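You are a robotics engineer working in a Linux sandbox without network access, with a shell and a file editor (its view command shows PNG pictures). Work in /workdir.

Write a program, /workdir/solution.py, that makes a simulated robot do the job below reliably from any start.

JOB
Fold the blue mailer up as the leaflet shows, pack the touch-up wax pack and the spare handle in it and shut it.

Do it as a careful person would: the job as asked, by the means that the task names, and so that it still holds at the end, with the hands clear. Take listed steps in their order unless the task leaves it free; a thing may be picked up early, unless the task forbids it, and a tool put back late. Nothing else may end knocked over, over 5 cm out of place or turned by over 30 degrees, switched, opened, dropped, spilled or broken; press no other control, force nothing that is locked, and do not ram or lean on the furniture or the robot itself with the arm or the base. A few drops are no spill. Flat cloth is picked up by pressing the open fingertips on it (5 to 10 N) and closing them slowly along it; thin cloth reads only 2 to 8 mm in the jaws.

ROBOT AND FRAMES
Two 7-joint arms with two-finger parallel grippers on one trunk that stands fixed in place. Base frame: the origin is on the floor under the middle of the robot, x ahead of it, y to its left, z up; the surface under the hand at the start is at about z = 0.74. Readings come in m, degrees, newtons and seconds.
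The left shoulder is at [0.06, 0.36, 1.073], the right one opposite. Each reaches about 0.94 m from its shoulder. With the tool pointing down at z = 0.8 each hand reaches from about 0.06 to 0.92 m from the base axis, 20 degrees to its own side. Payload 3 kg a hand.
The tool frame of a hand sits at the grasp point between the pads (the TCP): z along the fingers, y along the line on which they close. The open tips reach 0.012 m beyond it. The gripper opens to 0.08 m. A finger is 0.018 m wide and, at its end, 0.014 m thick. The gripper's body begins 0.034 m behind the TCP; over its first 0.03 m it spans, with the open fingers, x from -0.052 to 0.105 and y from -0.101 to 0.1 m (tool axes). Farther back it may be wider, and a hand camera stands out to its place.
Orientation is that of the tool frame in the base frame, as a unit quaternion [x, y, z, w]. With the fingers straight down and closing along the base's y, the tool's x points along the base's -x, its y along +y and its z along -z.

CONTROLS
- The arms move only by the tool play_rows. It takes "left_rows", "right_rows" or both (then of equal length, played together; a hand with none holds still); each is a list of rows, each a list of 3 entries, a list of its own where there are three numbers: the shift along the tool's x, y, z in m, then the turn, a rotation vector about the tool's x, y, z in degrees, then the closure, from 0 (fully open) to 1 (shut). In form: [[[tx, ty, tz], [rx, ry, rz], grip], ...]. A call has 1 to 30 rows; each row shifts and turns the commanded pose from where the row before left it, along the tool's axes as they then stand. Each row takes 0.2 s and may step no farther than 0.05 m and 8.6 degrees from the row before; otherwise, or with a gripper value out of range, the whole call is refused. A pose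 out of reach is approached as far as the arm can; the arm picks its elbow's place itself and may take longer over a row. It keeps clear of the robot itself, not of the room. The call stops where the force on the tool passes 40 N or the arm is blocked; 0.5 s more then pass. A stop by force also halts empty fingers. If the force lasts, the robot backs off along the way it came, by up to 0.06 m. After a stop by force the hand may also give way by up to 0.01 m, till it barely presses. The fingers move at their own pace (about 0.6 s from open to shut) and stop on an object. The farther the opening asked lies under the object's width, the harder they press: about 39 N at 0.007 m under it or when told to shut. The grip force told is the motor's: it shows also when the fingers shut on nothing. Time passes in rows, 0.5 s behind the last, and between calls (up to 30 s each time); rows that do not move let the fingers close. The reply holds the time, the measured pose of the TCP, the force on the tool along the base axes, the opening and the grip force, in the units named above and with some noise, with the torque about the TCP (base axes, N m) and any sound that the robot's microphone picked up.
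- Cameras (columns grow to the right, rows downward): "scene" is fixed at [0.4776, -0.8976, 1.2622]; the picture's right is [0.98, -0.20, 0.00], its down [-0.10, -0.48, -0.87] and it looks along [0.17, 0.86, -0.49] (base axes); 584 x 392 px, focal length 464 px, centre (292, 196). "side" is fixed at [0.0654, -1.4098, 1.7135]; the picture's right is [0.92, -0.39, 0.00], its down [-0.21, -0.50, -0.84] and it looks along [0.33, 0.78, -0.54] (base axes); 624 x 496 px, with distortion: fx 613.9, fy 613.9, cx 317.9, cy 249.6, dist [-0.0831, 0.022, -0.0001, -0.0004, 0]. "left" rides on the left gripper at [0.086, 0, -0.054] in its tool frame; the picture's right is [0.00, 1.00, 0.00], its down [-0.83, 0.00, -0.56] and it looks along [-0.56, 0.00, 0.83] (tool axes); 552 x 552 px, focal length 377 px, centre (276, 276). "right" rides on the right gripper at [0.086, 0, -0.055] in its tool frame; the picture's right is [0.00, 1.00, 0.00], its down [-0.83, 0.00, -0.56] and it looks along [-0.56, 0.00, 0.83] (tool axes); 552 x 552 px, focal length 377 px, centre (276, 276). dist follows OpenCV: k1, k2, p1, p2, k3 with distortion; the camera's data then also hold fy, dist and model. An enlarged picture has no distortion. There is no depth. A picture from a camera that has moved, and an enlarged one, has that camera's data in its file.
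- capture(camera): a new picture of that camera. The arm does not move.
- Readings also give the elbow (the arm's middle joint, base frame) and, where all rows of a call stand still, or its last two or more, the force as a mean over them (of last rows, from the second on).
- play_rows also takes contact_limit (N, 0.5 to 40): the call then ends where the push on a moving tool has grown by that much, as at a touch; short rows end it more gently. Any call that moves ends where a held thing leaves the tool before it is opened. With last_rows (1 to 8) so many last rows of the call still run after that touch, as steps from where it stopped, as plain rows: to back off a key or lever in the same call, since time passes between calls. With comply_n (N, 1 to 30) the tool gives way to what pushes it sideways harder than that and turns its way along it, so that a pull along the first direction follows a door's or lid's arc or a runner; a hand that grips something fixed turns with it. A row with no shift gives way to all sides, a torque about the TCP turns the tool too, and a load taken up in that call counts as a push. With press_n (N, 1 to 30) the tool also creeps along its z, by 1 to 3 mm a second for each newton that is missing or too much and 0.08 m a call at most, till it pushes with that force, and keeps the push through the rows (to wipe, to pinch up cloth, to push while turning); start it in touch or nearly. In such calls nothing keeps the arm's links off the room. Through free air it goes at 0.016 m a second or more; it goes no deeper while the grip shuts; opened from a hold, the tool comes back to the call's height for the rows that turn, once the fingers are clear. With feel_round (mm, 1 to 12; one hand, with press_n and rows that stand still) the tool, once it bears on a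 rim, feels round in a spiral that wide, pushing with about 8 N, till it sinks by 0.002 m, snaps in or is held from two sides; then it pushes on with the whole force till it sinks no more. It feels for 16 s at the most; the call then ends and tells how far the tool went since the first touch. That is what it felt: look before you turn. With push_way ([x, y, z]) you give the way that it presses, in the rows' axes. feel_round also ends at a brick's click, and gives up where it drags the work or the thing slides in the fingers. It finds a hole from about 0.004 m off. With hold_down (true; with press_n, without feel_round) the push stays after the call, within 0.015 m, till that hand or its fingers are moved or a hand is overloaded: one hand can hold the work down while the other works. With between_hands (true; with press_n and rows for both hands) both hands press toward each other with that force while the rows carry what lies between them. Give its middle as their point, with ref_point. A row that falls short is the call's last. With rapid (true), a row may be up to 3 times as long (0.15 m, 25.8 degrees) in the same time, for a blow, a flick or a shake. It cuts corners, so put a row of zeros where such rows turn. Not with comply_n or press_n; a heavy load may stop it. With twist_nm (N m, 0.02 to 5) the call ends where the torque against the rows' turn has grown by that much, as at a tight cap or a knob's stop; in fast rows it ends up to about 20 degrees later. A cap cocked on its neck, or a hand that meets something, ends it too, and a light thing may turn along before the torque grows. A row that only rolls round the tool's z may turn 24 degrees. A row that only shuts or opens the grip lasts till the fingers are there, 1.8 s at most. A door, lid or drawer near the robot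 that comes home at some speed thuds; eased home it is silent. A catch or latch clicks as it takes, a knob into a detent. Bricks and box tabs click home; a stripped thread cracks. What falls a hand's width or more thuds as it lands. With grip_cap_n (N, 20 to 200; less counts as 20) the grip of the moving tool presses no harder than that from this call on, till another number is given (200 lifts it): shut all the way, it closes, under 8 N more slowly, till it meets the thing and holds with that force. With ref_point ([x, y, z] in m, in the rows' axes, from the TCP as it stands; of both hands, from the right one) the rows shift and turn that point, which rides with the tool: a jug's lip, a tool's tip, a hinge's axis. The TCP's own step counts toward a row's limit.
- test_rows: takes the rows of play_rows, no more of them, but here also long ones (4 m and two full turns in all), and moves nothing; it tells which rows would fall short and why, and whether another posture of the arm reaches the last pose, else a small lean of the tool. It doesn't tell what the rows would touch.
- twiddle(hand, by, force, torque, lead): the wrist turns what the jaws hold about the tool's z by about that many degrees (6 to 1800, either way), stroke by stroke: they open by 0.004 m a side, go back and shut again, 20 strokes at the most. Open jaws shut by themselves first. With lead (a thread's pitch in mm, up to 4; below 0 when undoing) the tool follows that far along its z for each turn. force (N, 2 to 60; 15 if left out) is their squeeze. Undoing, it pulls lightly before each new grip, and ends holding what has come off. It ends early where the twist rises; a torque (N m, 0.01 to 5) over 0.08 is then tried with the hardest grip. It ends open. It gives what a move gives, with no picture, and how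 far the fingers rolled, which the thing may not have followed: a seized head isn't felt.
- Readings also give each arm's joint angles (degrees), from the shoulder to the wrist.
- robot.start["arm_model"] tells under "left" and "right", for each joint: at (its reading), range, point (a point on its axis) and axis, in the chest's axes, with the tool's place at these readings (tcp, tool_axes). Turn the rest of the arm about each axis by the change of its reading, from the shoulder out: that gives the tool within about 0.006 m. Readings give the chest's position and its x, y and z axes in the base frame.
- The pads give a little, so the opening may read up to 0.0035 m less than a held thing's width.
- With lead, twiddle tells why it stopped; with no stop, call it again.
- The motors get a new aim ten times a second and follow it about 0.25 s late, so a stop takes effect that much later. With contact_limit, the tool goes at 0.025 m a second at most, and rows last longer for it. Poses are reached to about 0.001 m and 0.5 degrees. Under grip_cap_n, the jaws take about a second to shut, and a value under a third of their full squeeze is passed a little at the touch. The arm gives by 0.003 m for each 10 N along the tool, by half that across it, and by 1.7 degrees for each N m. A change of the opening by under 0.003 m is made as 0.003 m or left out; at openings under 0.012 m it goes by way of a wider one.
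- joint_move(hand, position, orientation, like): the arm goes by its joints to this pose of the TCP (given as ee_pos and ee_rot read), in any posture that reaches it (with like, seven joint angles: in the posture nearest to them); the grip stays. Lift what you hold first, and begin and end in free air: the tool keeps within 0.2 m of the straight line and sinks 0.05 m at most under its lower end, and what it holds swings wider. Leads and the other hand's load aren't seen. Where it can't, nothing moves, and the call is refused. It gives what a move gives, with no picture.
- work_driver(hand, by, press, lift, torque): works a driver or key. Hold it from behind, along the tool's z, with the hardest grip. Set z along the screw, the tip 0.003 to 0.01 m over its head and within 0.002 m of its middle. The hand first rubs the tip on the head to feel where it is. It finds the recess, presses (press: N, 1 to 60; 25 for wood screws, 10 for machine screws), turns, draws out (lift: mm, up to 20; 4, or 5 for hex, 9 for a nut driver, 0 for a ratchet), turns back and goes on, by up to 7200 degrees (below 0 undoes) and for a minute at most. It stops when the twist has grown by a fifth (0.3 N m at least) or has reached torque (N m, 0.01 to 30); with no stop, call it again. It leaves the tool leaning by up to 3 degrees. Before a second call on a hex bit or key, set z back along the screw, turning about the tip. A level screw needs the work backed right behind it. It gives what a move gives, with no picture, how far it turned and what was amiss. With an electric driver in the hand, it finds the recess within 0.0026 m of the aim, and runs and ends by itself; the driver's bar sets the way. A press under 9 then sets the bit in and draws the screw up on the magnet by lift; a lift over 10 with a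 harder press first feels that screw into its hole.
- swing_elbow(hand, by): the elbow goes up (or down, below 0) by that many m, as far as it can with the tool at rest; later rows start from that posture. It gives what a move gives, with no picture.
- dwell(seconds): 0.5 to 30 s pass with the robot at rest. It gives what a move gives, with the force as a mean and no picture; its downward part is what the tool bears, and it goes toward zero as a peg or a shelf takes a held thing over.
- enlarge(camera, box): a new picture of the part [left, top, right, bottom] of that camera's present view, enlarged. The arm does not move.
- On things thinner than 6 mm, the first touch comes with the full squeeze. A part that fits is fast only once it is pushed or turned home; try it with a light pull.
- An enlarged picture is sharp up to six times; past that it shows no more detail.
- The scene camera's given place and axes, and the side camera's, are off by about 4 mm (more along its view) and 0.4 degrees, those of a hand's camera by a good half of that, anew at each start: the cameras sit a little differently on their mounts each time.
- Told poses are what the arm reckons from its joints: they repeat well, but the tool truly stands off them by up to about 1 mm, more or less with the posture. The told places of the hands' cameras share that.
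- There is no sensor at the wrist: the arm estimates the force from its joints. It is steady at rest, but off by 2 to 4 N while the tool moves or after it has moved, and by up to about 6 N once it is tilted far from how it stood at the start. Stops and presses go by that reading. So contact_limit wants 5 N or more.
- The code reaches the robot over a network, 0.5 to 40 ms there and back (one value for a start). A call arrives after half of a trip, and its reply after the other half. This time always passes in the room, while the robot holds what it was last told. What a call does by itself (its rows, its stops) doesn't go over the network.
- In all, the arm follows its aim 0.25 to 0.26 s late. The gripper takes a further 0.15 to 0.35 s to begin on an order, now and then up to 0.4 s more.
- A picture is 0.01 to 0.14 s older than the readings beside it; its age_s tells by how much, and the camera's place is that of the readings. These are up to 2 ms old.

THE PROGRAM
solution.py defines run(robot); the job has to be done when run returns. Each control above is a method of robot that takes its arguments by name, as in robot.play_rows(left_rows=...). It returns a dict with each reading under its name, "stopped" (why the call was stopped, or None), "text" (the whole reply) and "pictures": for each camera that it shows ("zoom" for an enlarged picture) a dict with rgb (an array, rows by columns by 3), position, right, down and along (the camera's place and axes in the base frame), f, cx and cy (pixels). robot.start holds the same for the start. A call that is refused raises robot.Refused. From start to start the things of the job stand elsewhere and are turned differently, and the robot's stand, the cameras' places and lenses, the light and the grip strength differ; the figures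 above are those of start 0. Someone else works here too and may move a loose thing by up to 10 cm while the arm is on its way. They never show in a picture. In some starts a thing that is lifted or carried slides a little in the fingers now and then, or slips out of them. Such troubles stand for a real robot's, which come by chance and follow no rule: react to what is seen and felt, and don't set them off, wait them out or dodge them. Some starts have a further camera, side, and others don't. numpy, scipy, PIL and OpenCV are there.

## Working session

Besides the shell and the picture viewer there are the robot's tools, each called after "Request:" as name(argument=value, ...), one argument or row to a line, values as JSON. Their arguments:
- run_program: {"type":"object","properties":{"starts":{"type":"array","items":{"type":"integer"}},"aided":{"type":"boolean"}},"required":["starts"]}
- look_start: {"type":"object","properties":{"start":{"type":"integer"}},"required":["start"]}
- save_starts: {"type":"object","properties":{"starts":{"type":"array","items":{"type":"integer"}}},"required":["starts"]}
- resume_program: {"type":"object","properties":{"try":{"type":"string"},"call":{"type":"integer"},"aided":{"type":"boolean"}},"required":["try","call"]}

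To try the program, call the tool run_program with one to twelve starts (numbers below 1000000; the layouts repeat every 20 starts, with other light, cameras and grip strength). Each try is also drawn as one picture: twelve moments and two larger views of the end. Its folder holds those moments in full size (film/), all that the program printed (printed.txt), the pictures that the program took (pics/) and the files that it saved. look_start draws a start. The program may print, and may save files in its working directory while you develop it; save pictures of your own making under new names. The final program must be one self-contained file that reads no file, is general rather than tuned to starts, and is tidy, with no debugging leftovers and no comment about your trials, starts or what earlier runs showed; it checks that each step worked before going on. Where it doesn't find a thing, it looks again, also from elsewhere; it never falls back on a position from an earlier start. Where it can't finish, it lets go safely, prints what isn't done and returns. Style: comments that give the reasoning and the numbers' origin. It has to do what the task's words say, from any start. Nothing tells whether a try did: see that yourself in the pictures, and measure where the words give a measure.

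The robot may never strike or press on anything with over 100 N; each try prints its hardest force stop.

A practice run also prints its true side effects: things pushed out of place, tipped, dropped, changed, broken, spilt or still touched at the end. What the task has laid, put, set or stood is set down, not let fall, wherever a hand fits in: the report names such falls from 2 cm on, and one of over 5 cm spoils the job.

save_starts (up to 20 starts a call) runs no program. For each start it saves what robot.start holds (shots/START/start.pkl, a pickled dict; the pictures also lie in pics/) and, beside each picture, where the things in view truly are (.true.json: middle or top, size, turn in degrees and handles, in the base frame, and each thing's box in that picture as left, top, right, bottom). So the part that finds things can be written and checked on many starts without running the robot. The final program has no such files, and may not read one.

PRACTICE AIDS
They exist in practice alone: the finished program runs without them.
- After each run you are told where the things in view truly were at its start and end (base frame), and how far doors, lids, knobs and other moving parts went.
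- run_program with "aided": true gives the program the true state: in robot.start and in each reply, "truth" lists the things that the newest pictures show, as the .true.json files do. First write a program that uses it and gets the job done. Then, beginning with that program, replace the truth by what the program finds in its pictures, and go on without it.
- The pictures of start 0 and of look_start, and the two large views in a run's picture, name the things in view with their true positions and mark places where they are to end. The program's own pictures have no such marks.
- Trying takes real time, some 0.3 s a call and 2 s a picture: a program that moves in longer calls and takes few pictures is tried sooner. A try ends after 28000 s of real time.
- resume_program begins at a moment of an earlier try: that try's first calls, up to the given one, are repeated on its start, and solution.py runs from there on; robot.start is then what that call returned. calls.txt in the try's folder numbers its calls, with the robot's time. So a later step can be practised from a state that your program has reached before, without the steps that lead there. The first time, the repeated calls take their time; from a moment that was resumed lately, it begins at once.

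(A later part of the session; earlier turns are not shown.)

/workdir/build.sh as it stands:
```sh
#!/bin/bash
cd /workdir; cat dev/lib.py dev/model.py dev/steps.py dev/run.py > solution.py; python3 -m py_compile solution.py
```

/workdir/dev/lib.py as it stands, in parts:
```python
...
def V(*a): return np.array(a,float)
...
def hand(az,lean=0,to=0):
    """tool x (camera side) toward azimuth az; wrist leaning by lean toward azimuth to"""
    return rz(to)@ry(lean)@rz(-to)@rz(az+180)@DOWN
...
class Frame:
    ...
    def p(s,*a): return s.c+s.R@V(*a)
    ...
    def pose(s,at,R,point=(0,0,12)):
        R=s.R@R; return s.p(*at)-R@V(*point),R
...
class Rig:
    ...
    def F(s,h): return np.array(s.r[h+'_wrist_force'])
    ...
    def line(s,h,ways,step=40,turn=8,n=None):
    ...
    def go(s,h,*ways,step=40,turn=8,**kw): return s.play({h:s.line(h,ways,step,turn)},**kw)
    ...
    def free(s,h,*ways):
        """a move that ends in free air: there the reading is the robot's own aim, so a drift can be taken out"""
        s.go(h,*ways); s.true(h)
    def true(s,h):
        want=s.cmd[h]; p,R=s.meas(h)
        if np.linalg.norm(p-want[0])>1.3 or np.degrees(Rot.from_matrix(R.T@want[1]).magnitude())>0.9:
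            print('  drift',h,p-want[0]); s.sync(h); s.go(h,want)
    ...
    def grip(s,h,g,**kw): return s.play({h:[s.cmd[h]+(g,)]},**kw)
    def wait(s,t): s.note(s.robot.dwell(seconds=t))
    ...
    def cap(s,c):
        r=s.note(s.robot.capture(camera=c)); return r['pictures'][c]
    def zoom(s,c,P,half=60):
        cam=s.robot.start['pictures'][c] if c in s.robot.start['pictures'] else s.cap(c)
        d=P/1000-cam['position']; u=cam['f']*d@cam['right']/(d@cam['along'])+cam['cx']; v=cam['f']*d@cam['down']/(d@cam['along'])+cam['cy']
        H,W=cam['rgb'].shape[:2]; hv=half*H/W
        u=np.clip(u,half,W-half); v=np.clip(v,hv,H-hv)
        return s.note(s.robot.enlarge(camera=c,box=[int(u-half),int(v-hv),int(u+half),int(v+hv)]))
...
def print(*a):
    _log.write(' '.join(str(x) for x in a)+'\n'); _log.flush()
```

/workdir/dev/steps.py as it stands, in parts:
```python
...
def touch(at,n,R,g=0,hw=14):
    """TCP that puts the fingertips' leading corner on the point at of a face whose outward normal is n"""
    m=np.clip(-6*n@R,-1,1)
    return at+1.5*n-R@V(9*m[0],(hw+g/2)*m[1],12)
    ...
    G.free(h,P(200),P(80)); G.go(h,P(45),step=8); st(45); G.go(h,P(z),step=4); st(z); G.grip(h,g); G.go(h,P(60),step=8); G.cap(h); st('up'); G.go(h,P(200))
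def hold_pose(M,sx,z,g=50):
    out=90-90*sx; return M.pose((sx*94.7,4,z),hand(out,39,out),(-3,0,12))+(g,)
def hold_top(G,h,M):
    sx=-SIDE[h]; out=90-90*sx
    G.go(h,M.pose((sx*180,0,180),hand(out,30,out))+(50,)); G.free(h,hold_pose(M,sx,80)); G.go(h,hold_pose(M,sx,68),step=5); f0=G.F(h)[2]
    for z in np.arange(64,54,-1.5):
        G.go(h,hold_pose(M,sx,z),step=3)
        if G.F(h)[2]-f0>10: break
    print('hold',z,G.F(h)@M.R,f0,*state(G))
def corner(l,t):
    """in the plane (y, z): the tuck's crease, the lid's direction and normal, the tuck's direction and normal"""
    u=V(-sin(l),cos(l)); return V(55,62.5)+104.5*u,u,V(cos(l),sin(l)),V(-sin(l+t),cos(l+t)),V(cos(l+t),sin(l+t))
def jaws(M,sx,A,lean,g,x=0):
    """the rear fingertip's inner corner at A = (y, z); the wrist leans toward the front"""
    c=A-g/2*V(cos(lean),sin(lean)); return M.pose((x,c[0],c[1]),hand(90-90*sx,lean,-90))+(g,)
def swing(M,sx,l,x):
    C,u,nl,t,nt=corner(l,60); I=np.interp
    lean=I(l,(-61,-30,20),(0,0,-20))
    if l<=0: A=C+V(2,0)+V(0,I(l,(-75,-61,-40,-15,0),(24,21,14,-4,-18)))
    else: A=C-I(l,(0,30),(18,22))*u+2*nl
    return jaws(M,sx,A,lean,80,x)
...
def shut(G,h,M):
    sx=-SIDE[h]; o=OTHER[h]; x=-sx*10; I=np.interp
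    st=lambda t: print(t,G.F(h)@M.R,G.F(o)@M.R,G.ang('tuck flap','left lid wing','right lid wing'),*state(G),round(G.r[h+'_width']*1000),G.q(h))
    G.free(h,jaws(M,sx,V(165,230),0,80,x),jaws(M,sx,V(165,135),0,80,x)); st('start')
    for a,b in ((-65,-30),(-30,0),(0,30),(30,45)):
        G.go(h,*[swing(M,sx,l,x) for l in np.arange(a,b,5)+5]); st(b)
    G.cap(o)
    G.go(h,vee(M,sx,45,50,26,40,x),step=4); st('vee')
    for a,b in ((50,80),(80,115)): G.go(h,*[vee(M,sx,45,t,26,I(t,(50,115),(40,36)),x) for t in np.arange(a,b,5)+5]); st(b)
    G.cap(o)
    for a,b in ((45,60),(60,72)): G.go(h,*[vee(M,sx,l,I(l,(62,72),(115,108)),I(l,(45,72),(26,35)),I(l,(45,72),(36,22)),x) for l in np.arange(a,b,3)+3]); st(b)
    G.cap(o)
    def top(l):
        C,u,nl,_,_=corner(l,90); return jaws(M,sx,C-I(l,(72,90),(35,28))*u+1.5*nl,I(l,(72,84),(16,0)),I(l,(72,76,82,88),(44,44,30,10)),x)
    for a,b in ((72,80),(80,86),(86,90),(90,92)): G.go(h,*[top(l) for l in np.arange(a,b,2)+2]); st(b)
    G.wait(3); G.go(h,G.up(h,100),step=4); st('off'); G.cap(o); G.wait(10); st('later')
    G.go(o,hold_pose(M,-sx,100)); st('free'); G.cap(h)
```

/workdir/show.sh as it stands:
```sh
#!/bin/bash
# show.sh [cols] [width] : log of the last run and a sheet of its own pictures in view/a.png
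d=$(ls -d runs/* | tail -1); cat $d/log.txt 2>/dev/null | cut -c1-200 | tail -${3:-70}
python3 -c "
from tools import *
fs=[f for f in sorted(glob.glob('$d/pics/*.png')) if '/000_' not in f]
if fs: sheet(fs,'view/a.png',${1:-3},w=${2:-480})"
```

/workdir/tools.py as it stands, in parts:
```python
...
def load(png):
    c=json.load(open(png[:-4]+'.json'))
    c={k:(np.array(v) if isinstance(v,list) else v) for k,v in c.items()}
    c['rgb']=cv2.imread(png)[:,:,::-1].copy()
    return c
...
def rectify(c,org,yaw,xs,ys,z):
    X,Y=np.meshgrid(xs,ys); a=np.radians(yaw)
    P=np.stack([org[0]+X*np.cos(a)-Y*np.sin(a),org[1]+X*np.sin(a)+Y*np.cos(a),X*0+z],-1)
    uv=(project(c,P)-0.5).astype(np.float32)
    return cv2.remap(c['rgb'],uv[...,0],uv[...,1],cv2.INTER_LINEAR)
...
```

View /workdir/view/a.png

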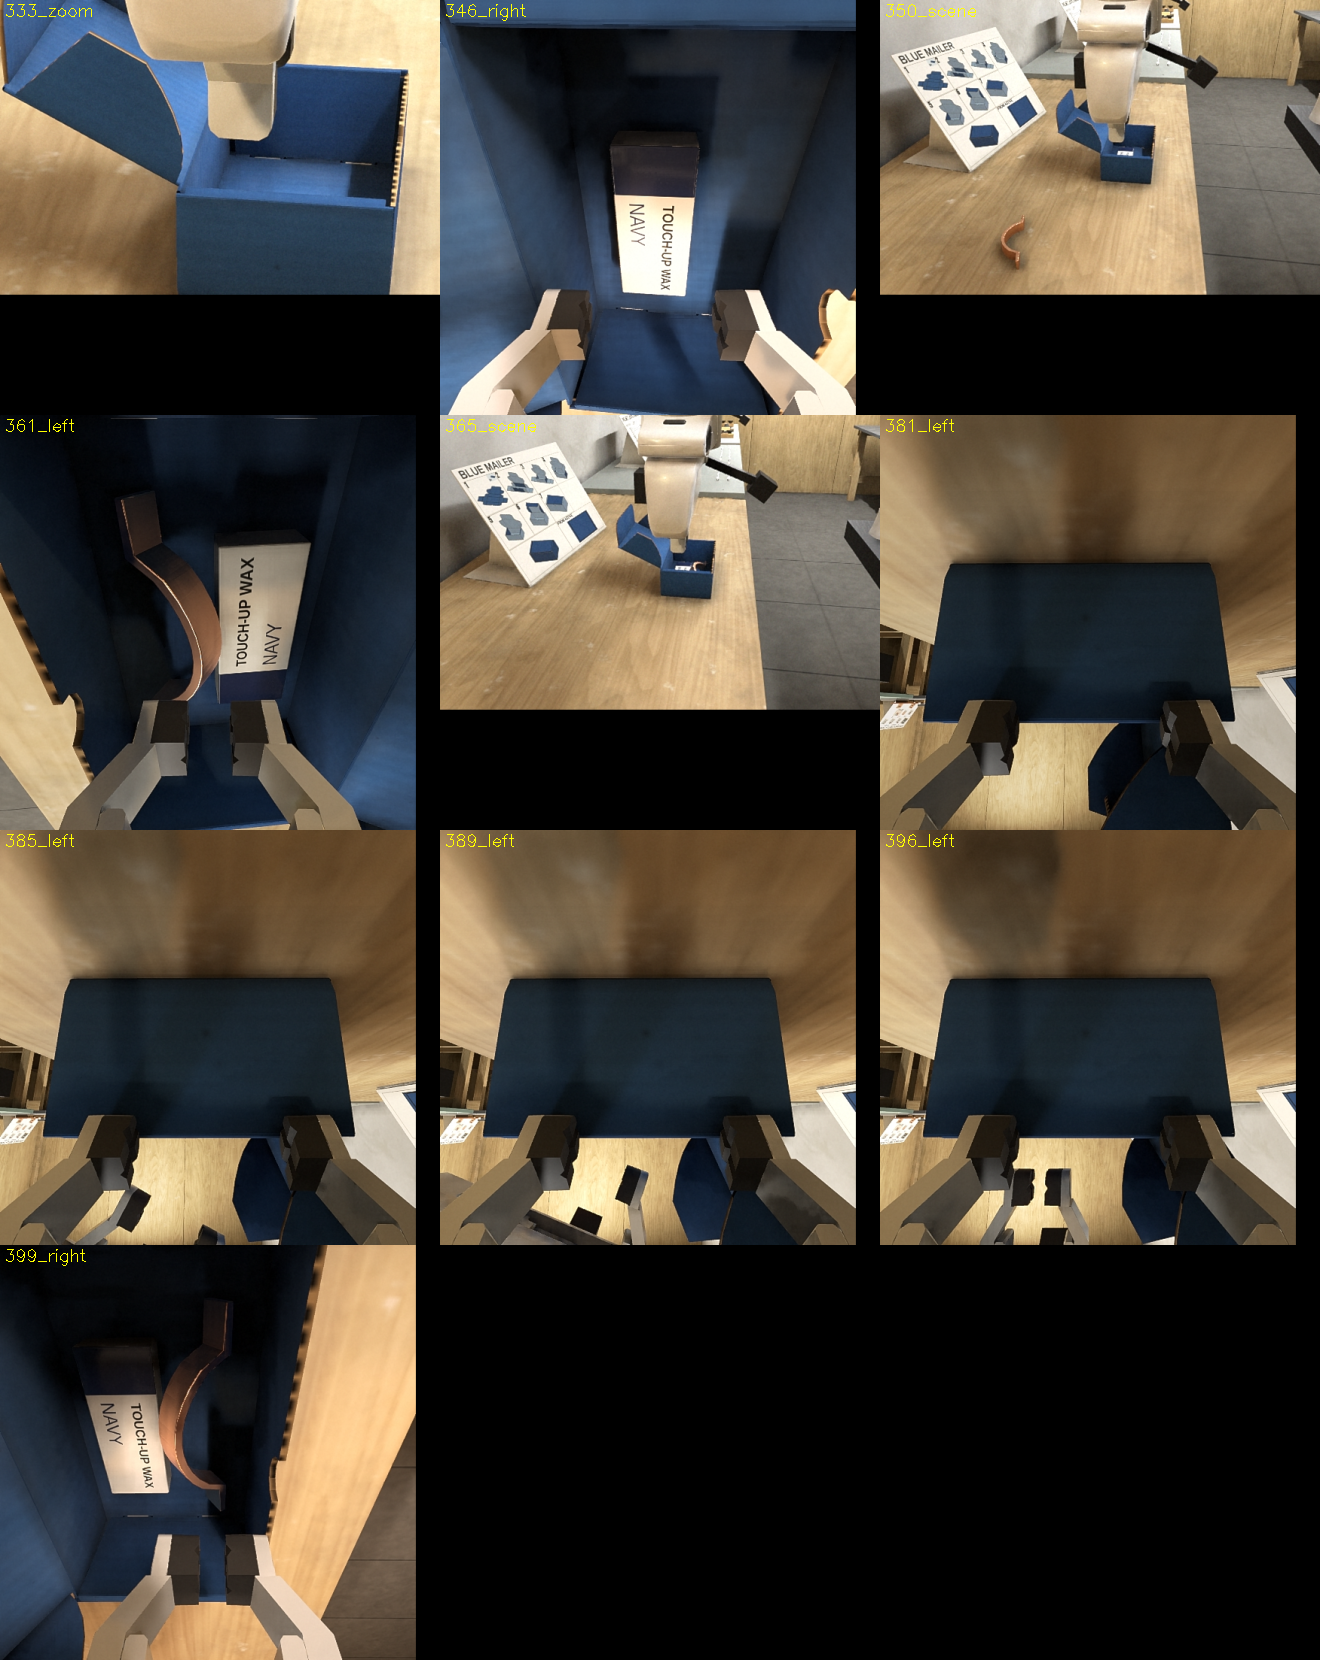

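```bash
cd /workdir
sed -n '279,345p' runs/039_start19/calls.txt | awk '{printf "%s:%s ",$1,$4}'; python3 - <<'EOF'
s=open('dev/steps.py').read()
a=s.index("    G.free(h,jaws(M,sx,V(165,230)"); b=s.index("    G.cap(o)\n    G.go(h,vee")
s=s[:a]+'''    out=90-90*sx; R=hand(out+180,62,out)
    def side(l,off=0):
        C,u,nl,_,_=corner(l,60); A=C-22*u+off*nl; return M.pose(touch(V(sx*64,*A),V(0,*nl),R),R,(0,0,0))+(0,)
    G.go(h,M.pose((sx*200,100,200),hand(out+180,40,out))+(0,)); G.free(h,M.pose((sx*140,165,80),R)); G.go(h,side(-72,10),step=15); st('start')
    for a,b in ((-72,-30),(-30,0),(0,30),(30,48),(48,66)):
        G.go(h,*[side(l) for l in np.arange(a,b,6)+6]); st(b)
    G.wait(2); G.go(h,*[side(l) for l in range(60,-25,-8)]); st('rest'); G.go(h,M.pose((sx*170,90,190),R))
    G.go(h,M.pose((sx*200,60,280),hand(out,20,out))+(80,)); G.free(h,jaws(M,sx,V(80,230),-10,80,x),swing(M,sx,-10,x)); st('straddle')
    for a,b in ((-10,30),(30,45)):
        G.go(h,*[swing(M,sx,l,x) for l in np.arange(a,b,5)+5]); st(b)
'''+s[b:]
s=s.replace("    if l<=0: A=C+V(2,0)+V(0,I(l,(-75,-61,-40,-15,0),(24,21,14,-4,-18)))\n    else: A=","    A=")
s=s.replace("def hold_pose(M,sx,z,g=50)","def hold_pose(M,sx,z,g=66)").replace("if G.F(h)[2]-f0>10: break","if G.F(h)[2]-f0>15: break").replace("np.arange(64,54,-1.5)","np.arange(62,52,-1.5)")
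s=s.replace("    G.cap(o)\n","    G.zoom('scene',M.p(0,0,90),75)\n").replace("G.cap(o); G.wait(10)","G.zoom('scene',M.p(0,0,90),75); G.wait(10)")
open('dev/steps.py','w').write(s)
EOF
cat > dev/run.py <<'EOF'
def run(robot):
    G=Rig(robot); M=Frame(641,0.8,-90)
    hold_top(G,'left',M); shut(G,'right',M)
EOF
./build.sh
```

```text
279:play_rows 280:play_rows 281:play_rows 282:play_rows 283:play_rows 284:play_rows 285:play_rows 286:play_rows 287:play_rows 288:play_rows 289:play_rows 290:capture 291:play_rows 292:play_rows 293:joint_move 294:capture 295:play_rows 296:play_rows 297:play_rows 298:play_rows 299:play_rows 300:play_rows 301:play_rows 302:play_rows 303:play_rows 304:play_rows 305:capture 306:play_rows 307:play_rows 308:joint_move 309:capture 310:play_rows 311:play_rows 312:play_rows 313:play_rows 314:play_rows 315:play_rows 316:play_rows 317:play_rows 318:play_rows 319:play_rows 320:play_rows 321:play_rows 322:play_rows 323:play_rows 324:play_rows 325:capture 326:play_rows 327:play_rows 328:play_rows 329:capture 330:play_rows 331:play_rows 332:capture 333:play_rows 334:play_rows 335:play_rows 336:play_rows 337:dwell 338:play_rows 339:capture 340:dwell 341:play_rows 342:capture 
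```

Request:
resume_program(
  try="039_start19",
  call=309,
  aided=true,
)

```text
start 19: the program ran to its end; ended at 636 s after 44 calls; force stops 0; side effects: none; picture: runs/040_start19/film.png
truly, at the start (base frame, m): blue mailer middle [0.681, -0.153, 0.741], turned 5.0 degrees; touch-up wax pack middle [0.759, -0.361, 0.749], turned -13.0 degrees; blue mailer inside top [0.681, -0.149, 0.743], turned 5.0 degrees; spare handle middle [0.811, 0.333, 0.749], turned 105.0 degrees; blue mailer tuck flap middle [0.658, 0.093, 0.741], turned to -0.0 degrees (shut 90.0, open 0.0); blue mailer lid middle [0.665, 0.014, 0.741], turned to -0.0 degrees (shut 90.0, open 0.0); blue mailer left front ear middle [0.576, -0.246, 0.741], turned to -0.0 degrees (shut 90.0, open 0.0); blue mailer right lid wing middle [0.769, 0.024, 0.741], turned to 0.0 degrees (shut 90.0, open 0.0); blue mailer left lid wing middle [0.561, 0.004, 0.741], turned to 0.0 degrees (shut 90.0, open 0.0); blue mailer left wall top middle [0.524, -0.168, 0.741], turned to -0.0 degrees (shut 90.0, open 0.0); blue mailer left inner wall middle [0.491, -0.171, 0.741], turned to -0.0 degrees (shut 90.0, open 0.0); blue mailer front wall middle [0.689, -0.237, 0.741], turned to 0.0 degrees (shut 90.0, open 0.0); blue mailer left outer wall middle [0.558, -0.164, 0.741], turned to -0.0 degrees (shut 90.0, open 0.0); blue mailer back wall middle [0.673, -0.068, 0.741], turned to -0.0 degrees (shut 90.0, open 0.0); blue mailer right back ear middle [0.786, -0.059, 0.741], turned to 0.0 degrees (shut 90.0, open 0.0); blue mailer left back ear middle [0.56, -0.081, 0.741], turned to 0.0 degrees (shut 90.0, open 0.0)
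truly, at the end (base frame, m): blue mailer middle [0.656, -0.006, 0.741], turned -83.0 degrees; touch-up wax pack middle [0.675, -0.003, 0.752], turned 99.0 degrees; spare handle middle [0.636, -0.006, 0.752], turned 95.0 degrees; blue mailer left wall top middle [0.644, 0.084, 0.803], turned to 82.4 degrees (shut 90.0, open 0.0); blue mailer lid middle [0.657, -0.005, 0.802], turned to 91.0 degrees (shut 90.0, open 0.0); blue mailer tuck flap middle [0.605, -0.012, 0.774], turned to 88.5 degrees (shut 90.0, open 0.0); blue mailer front wall middle [0.602, -0.013, 0.772], turned to 89.5 degrees (shut 90.0, open 0.0); blue mailer left outer wall middle [0.644, 0.087, 0.772], turned to 89.6 degrees (shut 90.0, open 0.0); blue mailer left inner wall middle [0.645, 0.08, 0.773], turned to 96.9 degrees (shut 90.0, open 0.0); blue mailer back wall middle [0.709, 0.001, 0.772], turned to 90.0 degrees (shut 90.0, open 0.0)
truly, parts that move: blue mailer tuck flap turns from 90 (shut) to 0 (open) degrees: -0 at the start, -0 to 116.4 on the way, 88.5 at the end; blue mailer lid turns from 90 (shut) to 0 (open) degrees: -0 at the start, -66 to 91.2 on the way, 91 at the end; blue mailer left front ear turns from 90 (shut) to 0 (open) degrees: -0 at the start, -0 to -0 on the way, -0 at the end; blue mailer right lid wing turns from 90 (shut) to 0 (open) degrees: 0 at the start, 0 to 93.6 on the way, 93.4 at the end; blue mailer left lid wing turns from 90 (shut) to 0 (open) degrees: 0 at the start, 0 to 89.8 on the way, 89.7 at the end; blue mailer left wall top turns from 90 (shut) to 0 (open) degrees: -0 at the start, -0 to 82.4 on the way, 82.4 at the end; blue mailer left inner wall turns from 90 (shut) to 0 (open) degrees: -0 at the start, -0 to 96.9 on the way, 96.9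 at the end; blue mailer front wall turns from 90 (shut) to 0 (open) degrees: 0 at the start, 0 to 89.5 on the way, 89.5 at the end
```

```bash
cd /workdir && ./show.sh 3 440
```

```text
  drift left [-1.2  0.   0.8]
hold 54.5 [ 0.3 -2.4 16.4] 0.5 (641.0 0.9 -90.0) 0 fw=89 bw=89 l=-64
start [0.3 0.4 0.9] [-0.2 -1.7 15.7] tf=60 llw=90 rlw=94 (641.0 0.9 -90.0) 0 fw=89 bw=89 l=-64 0 [0, 66, 17, 66, 58, 58, 60]
-30 [-0.7  0.9  0.4] [-0.6 -2.  15.7] tf=60 llw=90 rlw=94 (641.0 0.9 -90.0) 1 fw=89 bw=91 l=-29 0 [-3, 52, 19, 84, 61, 55, 57]
0 [ 0.2  0.1 -1.2] [-3.9 -2.8 15.8] tf=60 llw=90 rlw=94 (641.0 0.9 -90.0) 2 fw=89 bw=91 l=-3 0 [-4, 44, 21, 95, 65, 52, 54]
30 [-0.8  1.6  1.1] [-0.9 -1.1 16.1] tf=60 llw=90 rlw=94 (640.9 0.7 -90.3) 0 fw=89 bw=91 l=27 0 [-6, 38, 23, 104, 69, 50, 49]
48 [-1.6  1.1  1.6] [-1.  -1.1 16.2] tf=60 llw=90 rlw=94 (640.9 0.7 -90.3) 0 fw=89 bw=91 l=44 0 [-6, 38, 24, 108, 72, 49, 45]
66 [ 0.5 -1.1  4. ] [-1.1 -1.3 16.4] tf=60 llw=90 rlw=94 (640.9 0.7 -90.3) 0 fw=89 bw=91 l=63 0 [-6, 39, 24, 110, 73, 48, 42]
rest [-0.8 -0.6  0.5] [-1.2 -1.6 16.9] tf=60 llw=90 rlw=94 (640.9 0.7 -90.3) 0 fw=90 bw=91 l=17 0 [-3, 49, 20, 88, 62, 54, 56]
  drift right [0.2 1.2 0.7]
straddle [-2.2 -1.5  3.6] [ 0.9 -1.5 14.1] tf=81 llw=90 rlw=94 (640.9 0.5 -90.2) 0 fw=90 bw=90 l=18 80 [15, 47, 21, 75, -12, 68, -54]
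30 [-1.1 -1.2  1.7] [ 1.2 -1.6 14.4] tf=61 llw=90 rlw=94 (640.9 0.5 -90.2) 0 fw=90 bw=90 l=28 80 [14, 46, 24, 77, -6, 76, -54]
45 [-1.2  0.4  1.1] [ 0.9 -2.  14.9] tf=61 llw=90 rlw=94 (641.0 0.5 -90.5) 0 fw=90 bw=91 l=43 80 [13, 44, 24, 83, -6, 72, -54]
vee [-0.  -0.4 -0.1] [ 1.2 -1.8 14.8] tf=61 llw=90 rlw=94 (641.0 0.5 -90.5) 0 fw=90 bw=91 l=43 61 [14, 43, 23, 86, -9, 66, -53]
80 [-0.6 -1.5  1.3] [ 1.3 -0.5 13.3] tf=82 llw=90 rlw=94 (641.0 0.5 -90.5) 0 fw=90 bw=91 l=45 52 [17, 35, 18, 103, -19, 42, -44]
115 [-1.  -1.8  2.6] [ 0.9 -1.3 14.7] tf=116 llw=90 rlw=94 (641.0 0.5 -90.5) 0 fw=90 bw=89 l=47 36 [33, 32, -1, 112, -45, 19, -17]
60 [ 0.8 -0.9  4.5] [ 1.2 -0.6 14.1] tf=114 llw=90 rlw=94 (641.0 0.5 -90.5) 0 fw=90 bw=89 l=60 35 [33, 33, 0, 112, -44, 19, -17]
72 [-1.3 -1.4  4.2] [ 1.2 -0.8 14.1] tf=106 llw=90 rlw=94 (641.0 0.5 -90.5) 0 fw=90 bw=89 l=73 38 [29, 35, 4, 111, -39, 21, -23]
80 [ 0.9 -3.7  4.5] [ 0.9 -0.9 14.4] tf=98 llw=90 rlw=94 (641.0 0.5 -90.5) 0 fw=89 bw=90 l=80 36 [18, 38, 17, 105, -24, 35, -40]
86 [-1.3 -0.3  0.6] [-1.   1.3 10.5] tf=90 llw=90 rlw=93 (656.4 -4.9 -82.8) 0 fw=89 bw=89 l=89 17 [16, 42, 20, 99, -20, 42, -45]
90 [-0.5 -0.5  1.9] [-1.   1.8  9.4] tf=88 llw=90 rlw=93 (656.4 -4.9 -82.8) 0 fw=89 bw=90 l=91 10 [16, 42, 19, 99, -20, 42, -45]
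92 [ 0.4 -1.4  6.1] [-0.9  2.   9.3] tf=88 llw=90 rlw=93 (656.4 -4.9 -82.8) 0 fw=90 bw=90 l=91 10 [16, 42, 19, 99, -20, 42, -45]
off [-0.3 -0.2 -1. ] [-1.   1.8  9.4] tf=88 llw=90 rlw=93 (656.4 -4.9 -82.8) 0 fw=90 bw=90 l=91 10 [15, 40, 20, 100, -19, 44, -45]
later [-0.2 -0.3 -0.9] [-1.   1.6  9.4] tf=88 llw=90 rlw=93 (656.4 -4.9 -82.8) 0 fw=90 bw=90 l=91 10 [16, 40, 20, 100, -19, 44, -45]
free [-0.1 -0.6 -1.2] [ 0.   1.5 -1. ] tf=88 llw=90 rlw=93 (655.7 -5.9 -82.7) 0 fw=90 bw=90 l=91 10 [15, 40, 20, 100, -19, 44, -45]
```

View /workdir/view/a.png

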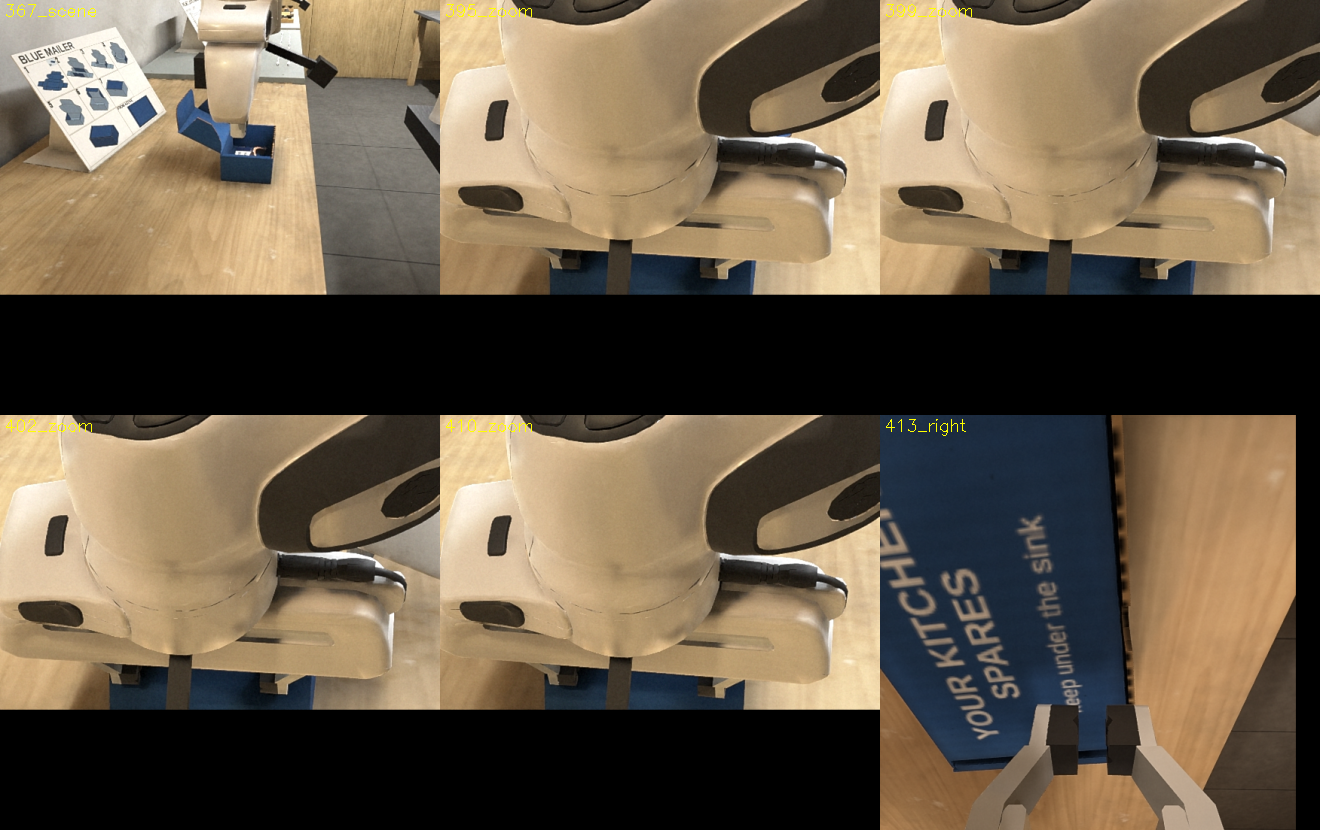

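View /workdir/runs/040_start19/film.png

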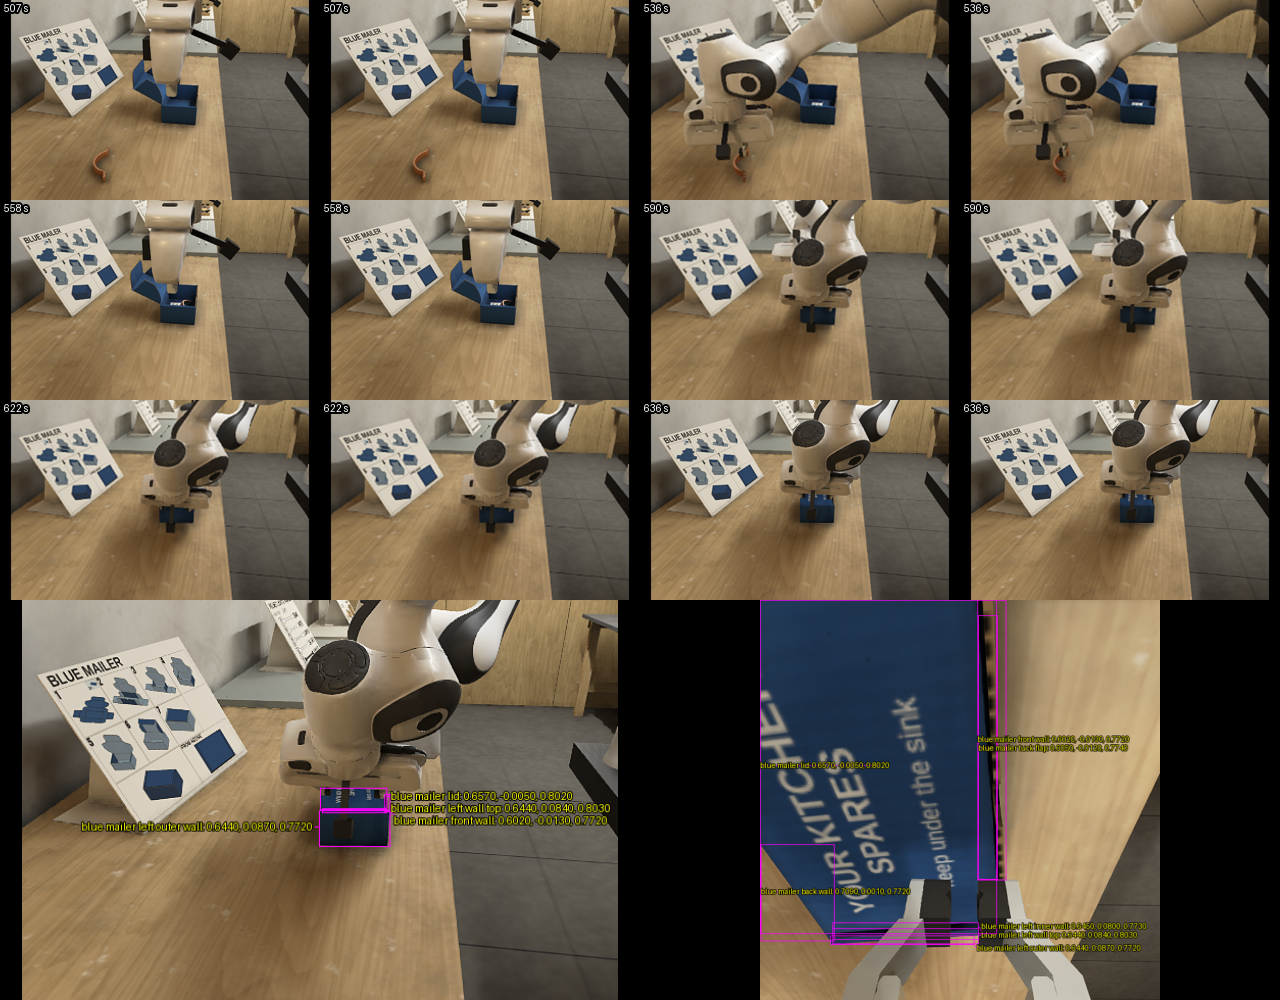

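```bash
cd /workdir
python3 -c "
from tools import *
import pickle
for i in range(20):
    T={}
    for f in glob.glob('shots/%d/pics/*.true.json'%i):
        t=json.load(open(f))
        for x in (t if isinstance(t,list) else t['things']): T[x['name']]=x
    s=pickle.load(open('shots/%d/start.pkl'%i,'rb'))
    g=lambda n:'(%4d %4d %4d)'%(T[n]['centre'][0]*1000,T[n]['centre'][1]*1000,T[n]['yaw']) if n in T else None
    print(i,g('blue mailer'),g('touch-up wax pack'),g('spare handle'),[k for k in T if 'mailer' not in k and 'wax' not in k and 'handle' not in k],list(s['pictures']),np.round(s['pictures']['scene']['position'],2),np.round(s['left_ee_pos'],2),np.round(s['right_ee_pos'],2),np.round(s['chest position'],2))
"
```

```text
0 ( 578  -51 -142) ( 622 -421  110) ( 597  211  175) [] ['scene', 'right', 'left', 'side'] [ 0.48 -0.9   1.26] [0.65 0.22 0.99] [ 0.47 -0.27  1.06] [-0.    0.    1.07]
1 ( 618   28 -172) ( 531 -268  -47) ( 684  350  131) [] ['scene', 'right', 'left', 'side'] [0.36 0.88 1.22] [0.51 0.22 1.08] [ 0.62 -0.17  1.06] [-0.   -0.    1.07]
2 ( 614   23  -56) ( 644 -270  -83) ( 814  302 -153) [] ['scene', 'right', 'left', 'side'] [ 0.08 -0.59  1.18] [0.44 0.74 1.  ] [ 0.64 -0.19  1.04] [-0.   -0.    1.07]
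3 ( 641 -166  132) ( 522 -474  132) ( 646  173    1) [] ['scene', 'right', 'left', 'side'] [ 0.21 -1.35  1.34] [0.48 0.08 1.  ] [ 0.4  -0.36  0.98] [0.   0.   1.07]
4 ( 612  -32  -85) ( 696 -341   76) ( 811  152   -1) [] ['scene', 'right', 'left', 'side'] [0.4  0.68 1.16] [0.57 0.16 1.01] [ 0.34 -0.67  1.  ] [-0.   -0.    1.07]
5 ( 592 -147  -66) ( 540 -447 -150) ( 711  240 -163) [] ['scene', 'right', 'left', 'side'] [ 0.05 -0.81  1.18] [0.48 0.07 1.03] [ 0.54 -0.35  1.05] [0.   0.   1.07]
6 ( 582   53 -140) ( 666 -348   30) ( 740  389   68) [] ['scene', 'right', 'left', 'side'] [ 0.09 -0.64  1.23] [0.6  0.35 0.98] [ 0.61 -0.27  1.07] [0.   0.   1.07]
7 ( 685   13  139) ( 832 -311  129) ( 539  306   25) [] ['scene', 'right', 'left', 'side'] [ 0.12 -0.76  1.11] [0.63 0.21 1.03] [ 0.5  -0.2   1.04] [ 0.   -0.    1.07]
8 ( 679  167  136) ( 680 -315   66) ( 838  312  -75) [] ['scene', 'right', 'left', 'side'] [ 0.26 -0.74  1.35] [0.32 0.69 0.97] [ 0.54 -0.1   1.07] [ 0.   -0.    1.07]
9 ( 667 -207   26) ( 680 -497  -21) ( 691  174   66) [] ['scene', 'right', 'left', 'side'] [ 0.5  -0.98  1.23] [0.68 0.14 0.99] [ 0.56 -0.37  0.98] [0.   0.   1.07]
10 ( 719 -121  117) ( 651 -392  -32) ( 641  242  126) [] ['scene', 'right', 'left', 'side'] [0.37 0.76 1.09] [0.64 0.23 1.06] [ 0.43 -0.3   1.01] [ 0.   -0.    1.07]
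11 ( 641 -158   30) ( 599 -393  -61) ( 656  278  118) [] ['scene', 'right', 'left', 'side'] [ 0.23 -0.82  1.3 ] [0.54 0.09 1.  ] [ 0.48 -0.29  1.08] [ 0.   -0.    1.07]
12 ( 593  -59  -67) ( 524 -449  -76) ( 656  232   56) [] ['scene', 'right', 'left', 'side'] [0.24 0.73 1.16] [0.51 0.14 1.  ] [ 0.6  -0.29  0.97] [0.   0.   1.07]
13 ( 615 -113 -167) ( 705 -484   38) ( 554  245  -91) [] ['scene', 'right', 'left', 'side'] [ 0.16 -0.94  1.1 ] [0.41 0.05 1.08] [ 0.57 -0.35  1.03] [-0.   -0.    1.07]
14 ( 644  -40 -142) ( 649 -340   10) ( 910  211  156) [] ['scene', 'right', 'left', 'side'] [0.11 0.57 1.26] [0.62 0.23 1.07] [ 0.35 -0.67  0.98] [-0.   -0.    1.07]
15 ( 694  -38  135) ( 878 -341  117) ( 771  381    7) [] ['scene', 'right', 'left', 'side'] [-0.14  0.81  1.39] [0.62 0.29 1.07] [ 0.58 -0.3   1.07] [ 0.   -0.    1.07]
16 ( 646 -150 -112) ( 704 -405   20) ( 593  144 -134) [] ['scene', 'right', 'left', 'side'] [0.23 0.65 1.05] [0.41 0.04 1.07] [ 0.53 -0.44  1.04] [0.   0.   1.07]
17 ( 561 -113  -79) ( 794 -278  121) ( 777  221  -84) [] ['scene', 'right', 'left', 'side'] [0.68 0.8  1.13] [0.58 0.21 1.06] [ 0.61 -0.28  0.99] [ 0.   -0.    1.07]
18 ( 621 -169 -107) ( 806 -450  116) ( 691  171  -17) [] ['scene', 'right', 'left', 'side'] [0.08 0.53 1.31] [0.64 0.17 1.08] [ 0.29 -0.71  1.07] [-0.   -0.    1.07]
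19 ( 681 -153    5) ( 759 -361  -13) ( 811  333  105) [] ['scene', 'right', 'left', 'side'] [0.57 0.84 1.18] [0.67 0.16 1.01] [ 0.53 -0.37  1.02] [-0.    0.    1.07]
```

```bash
cd /workdir && python3 -c "
from tools import *
T=[]
for i in range(20):
    c=load('shots/%d/pics/000_side.png'%i)
    xs=np.arange(0.8,-0.8,-0.004); ys=np.arange(1.15,0.35,-0.004)
    im=rectify(c,(0,0),90,xs,-ys,0.74)[:,:,::-1].copy()
    for x in (0.4,0.6,0.8,1.0): cv2.line(im,(0,int((1.15-x)/.004)),(8,int((1.15-x)/.004)),(0,255,255))
    for y in (-.6,-.4,-.2,0,.2,.4,.6): cv2.line(im,(int((.8-y)/.004),192),(int((.8-y)/.004),200),(0,255,255))
    cv2.putText(im,str(i),(4,16),0,0.55,(0,255,255),1); T.append(im)
cv2.imwrite('view/a.png',np.vstack([np.hstack(T[i:i+4]) for i in range(0,20,4)]))
"
```

```text
(no output)
```

View /workdir/view/a.png

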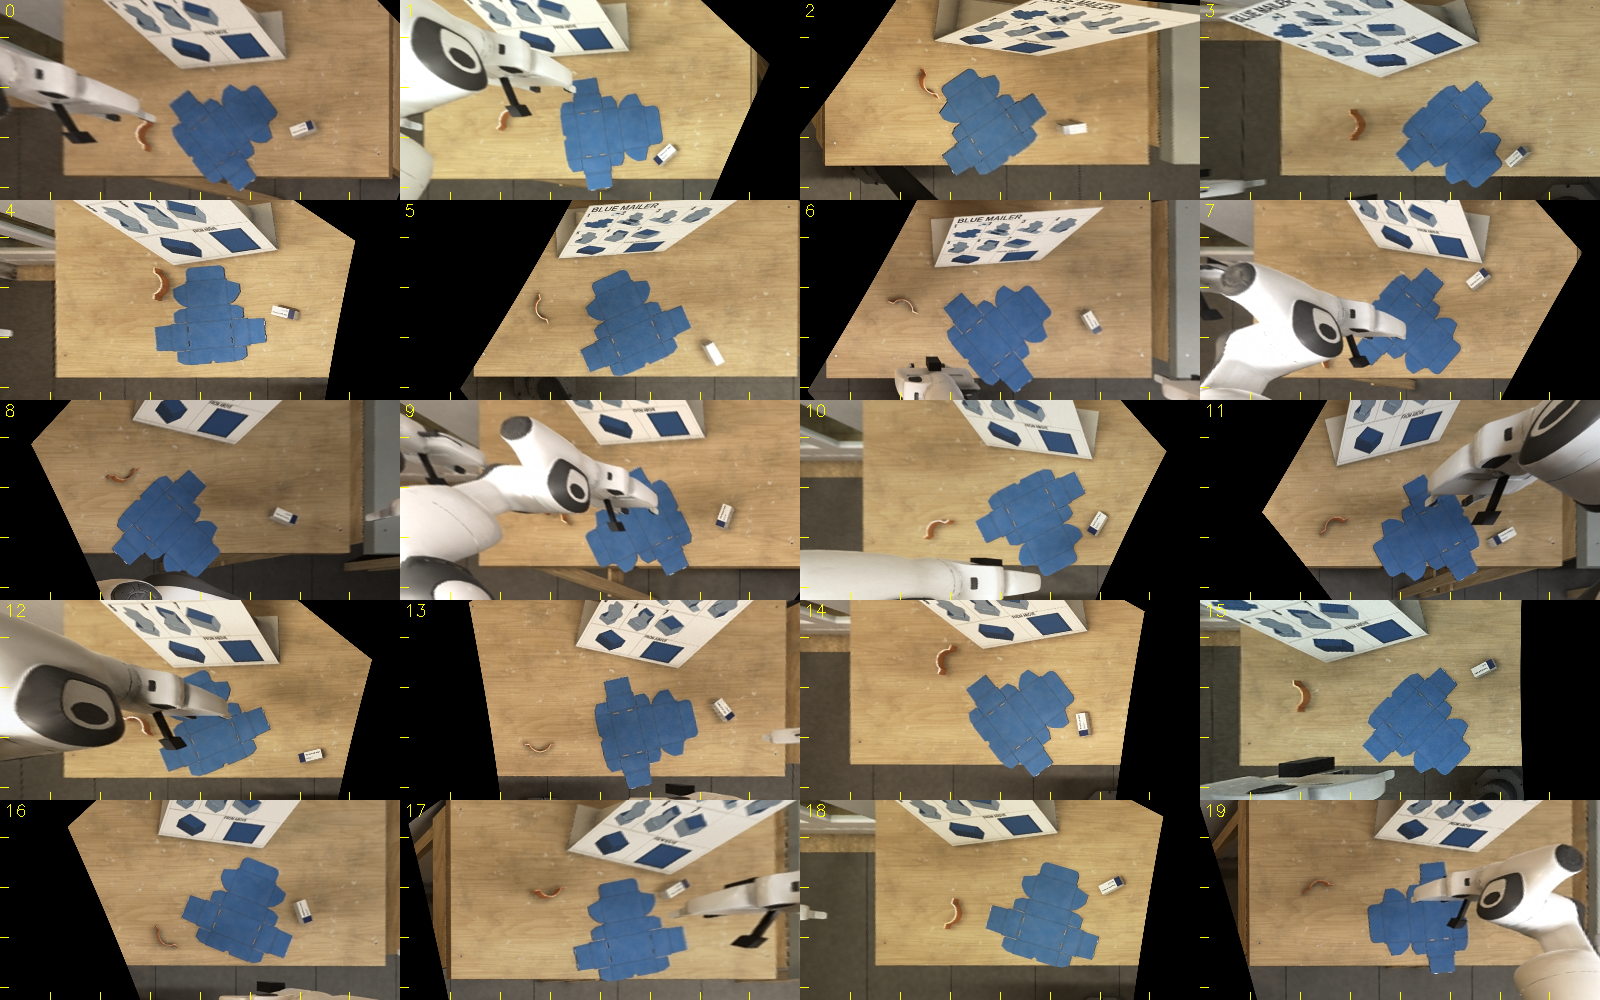

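Request:
save_starts(
  starts=[100,101,102,103,104,105,106,107,108,109,110,111,112,113,114,115,116,117,118,119],
)

```text
shots/100: start.pkl, pics/000_scene.true.json, pics/000_right.true.json, pics/000_left.true.json, pics/000_side.true.json
shots/101: start.pkl, pics/000_scene.true.json, pics/000_right.true.json, pics/000_left.true.json, pics/000_side.true.json
shots/102: start.pkl, pics/000_scene.true.json, pics/000_right.true.json, pics/000_left.true.json, pics/000_side.true.json
shots/103: start.pkl, pics/000_scene.true.json, pics/000_right.true.json, pics/000_left.true.json, pics/000_side.true.json
shots/104: start.pkl, pics/000_scene.true.json, pics/000_right.true.json, pics/000_left.true.json, pics/000_side.true.json
shots/105: start.pkl, pics/000_scene.true.json, pics/000_right.true.json, pics/000_left.true.json, pics/000_side.true.json
shots/106: start.pkl, pics/000_scene.true.json, pics/000_right.true.json, pics/000_left.true.json, pics/000_side.true.json
shots/107: start.pkl, pics/000_scene.true.json, pics/000_right.true.json, pics/000_left.true.json, pics/000_side.true.json
shots/108: start.pkl, pics/000_scene.true.json, pics/000_right.true.json, pics/000_left.true.json, pics/000_side.true.json
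shots/109: start.pkl, pics/000_scene.true.json, pics/000_right.true.json, pics/000_left.true.json, pics/000_side.true.json
shots/110: start.pkl, pics/000_scene.true.json, pics/000_right.true.json, pics/000_left.true.json, pics/000_side.true.json
shots/111: start.pkl, pics/000_scene.true.json, pics/000_right.true.json, pics/000_left.true.json, pics/000_side.true.json
shots/112: start.pkl, pics/000_scene.true.json, pics/000_right.true.json, pics/000_left.true.json, pics/000_side.true.json
shots/113: start.pkl, pics/000_scene.true.json, pics/000_right.true.json, pics/000_left.true.json, pics/000_side.true.json
shots/114: start.pkl, pics/000_scene.true.json, pics/000_right.true.json, pics/000_left.true.json, pics/000_side.true.json
shots/115: start.pkl, pics/000_scene.true.json, pics/000_right.true.json, pics/000_left.true.json, pics/000_side.true.json
shots/116: start.pkl, pics/000_scene.true.json, pics/000_right.true.json, pics/000_left.true.json, pics/000_side.true.json
shots/117: start.pkl, pics/000_scene.true.json, pics/000_right.true.json, pics/000_left.true.json, pics/000_side.true.json
shots/118: start.pkl, pics/000_scene.true.json, pics/000_right.true.json, pics/000_left.true.json, pics/000_side.true.json
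shots/119: start.pkl, pics/000_scene.true.json, pics/000_right.true.json, pics/000_left.true.json, pics/000_side.true.json
```

```bash
cd /workdir
python3 -c "
from tools import *
T=[]
for i in range(100,120):
    for h in ('left','right'):
        im=cv2.resize(cv2.imread('shots/%d/pics/000_%s.png'%(i,h)),(190,190),interpolation=cv2.INTER_AREA); cv2.putText(im,str(i),(4,16),0,0.5,(0,255,255),1); T.append(im)
cv2.imwrite('view/a.png',np.vstack([np.hstack(T[i:i+8]) for i in range(0,40,8)]))
print(open('shots/100/pics/000_left.json').read())
import pickle
s=pickle.load(open('shots/100/start.pkl','rb')); print({k:(v if k!='rgb' else v.shape) for k,v in s['pictures']['left'].items()}); print(list(s))
"
```

```text
{"position": [0.5654, 0.1176, 1.0511], "right": [-0.0049, 1.0, -0.0029], "down": [0.8271, 0.0057, 0.5621], "along": [0.5621, 0.0003, -0.8271], "f": 376.8, "cx": 276.0, "cy": 276.0, "age_s": 0.041}
{'position': array([0.5654, 0.1176, 1.0511]), 'right': array([-0.0049,  1.    , -0.0029]), 'down': array([0.8271, 0.0057, 0.5621]), 'along': array([ 5.621e-01,  3.000e-04, -8.271e-01]), 'f': 376.8, 'cx': 276.0, 'cy': 276.0, 'age_s': 0.041, 'rgb': (552, 552, 3)}
['stopped', 'text', 't', 'left_ee_pos', 'left_ee_rot', 'left_wrist_force', 'left_moment', 'left_width', 'left_gripper_force', 'left_joint angles', 'left_elbow', 'right_ee_pos', 'right_ee_rot', 'right_wrist_force', 'right_moment', 'right_width', 'right_gripper_force', 'right_joint angles', 'right_elbow', 'chest position', 'chest axes', 'pictures', 'arm_model']
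```

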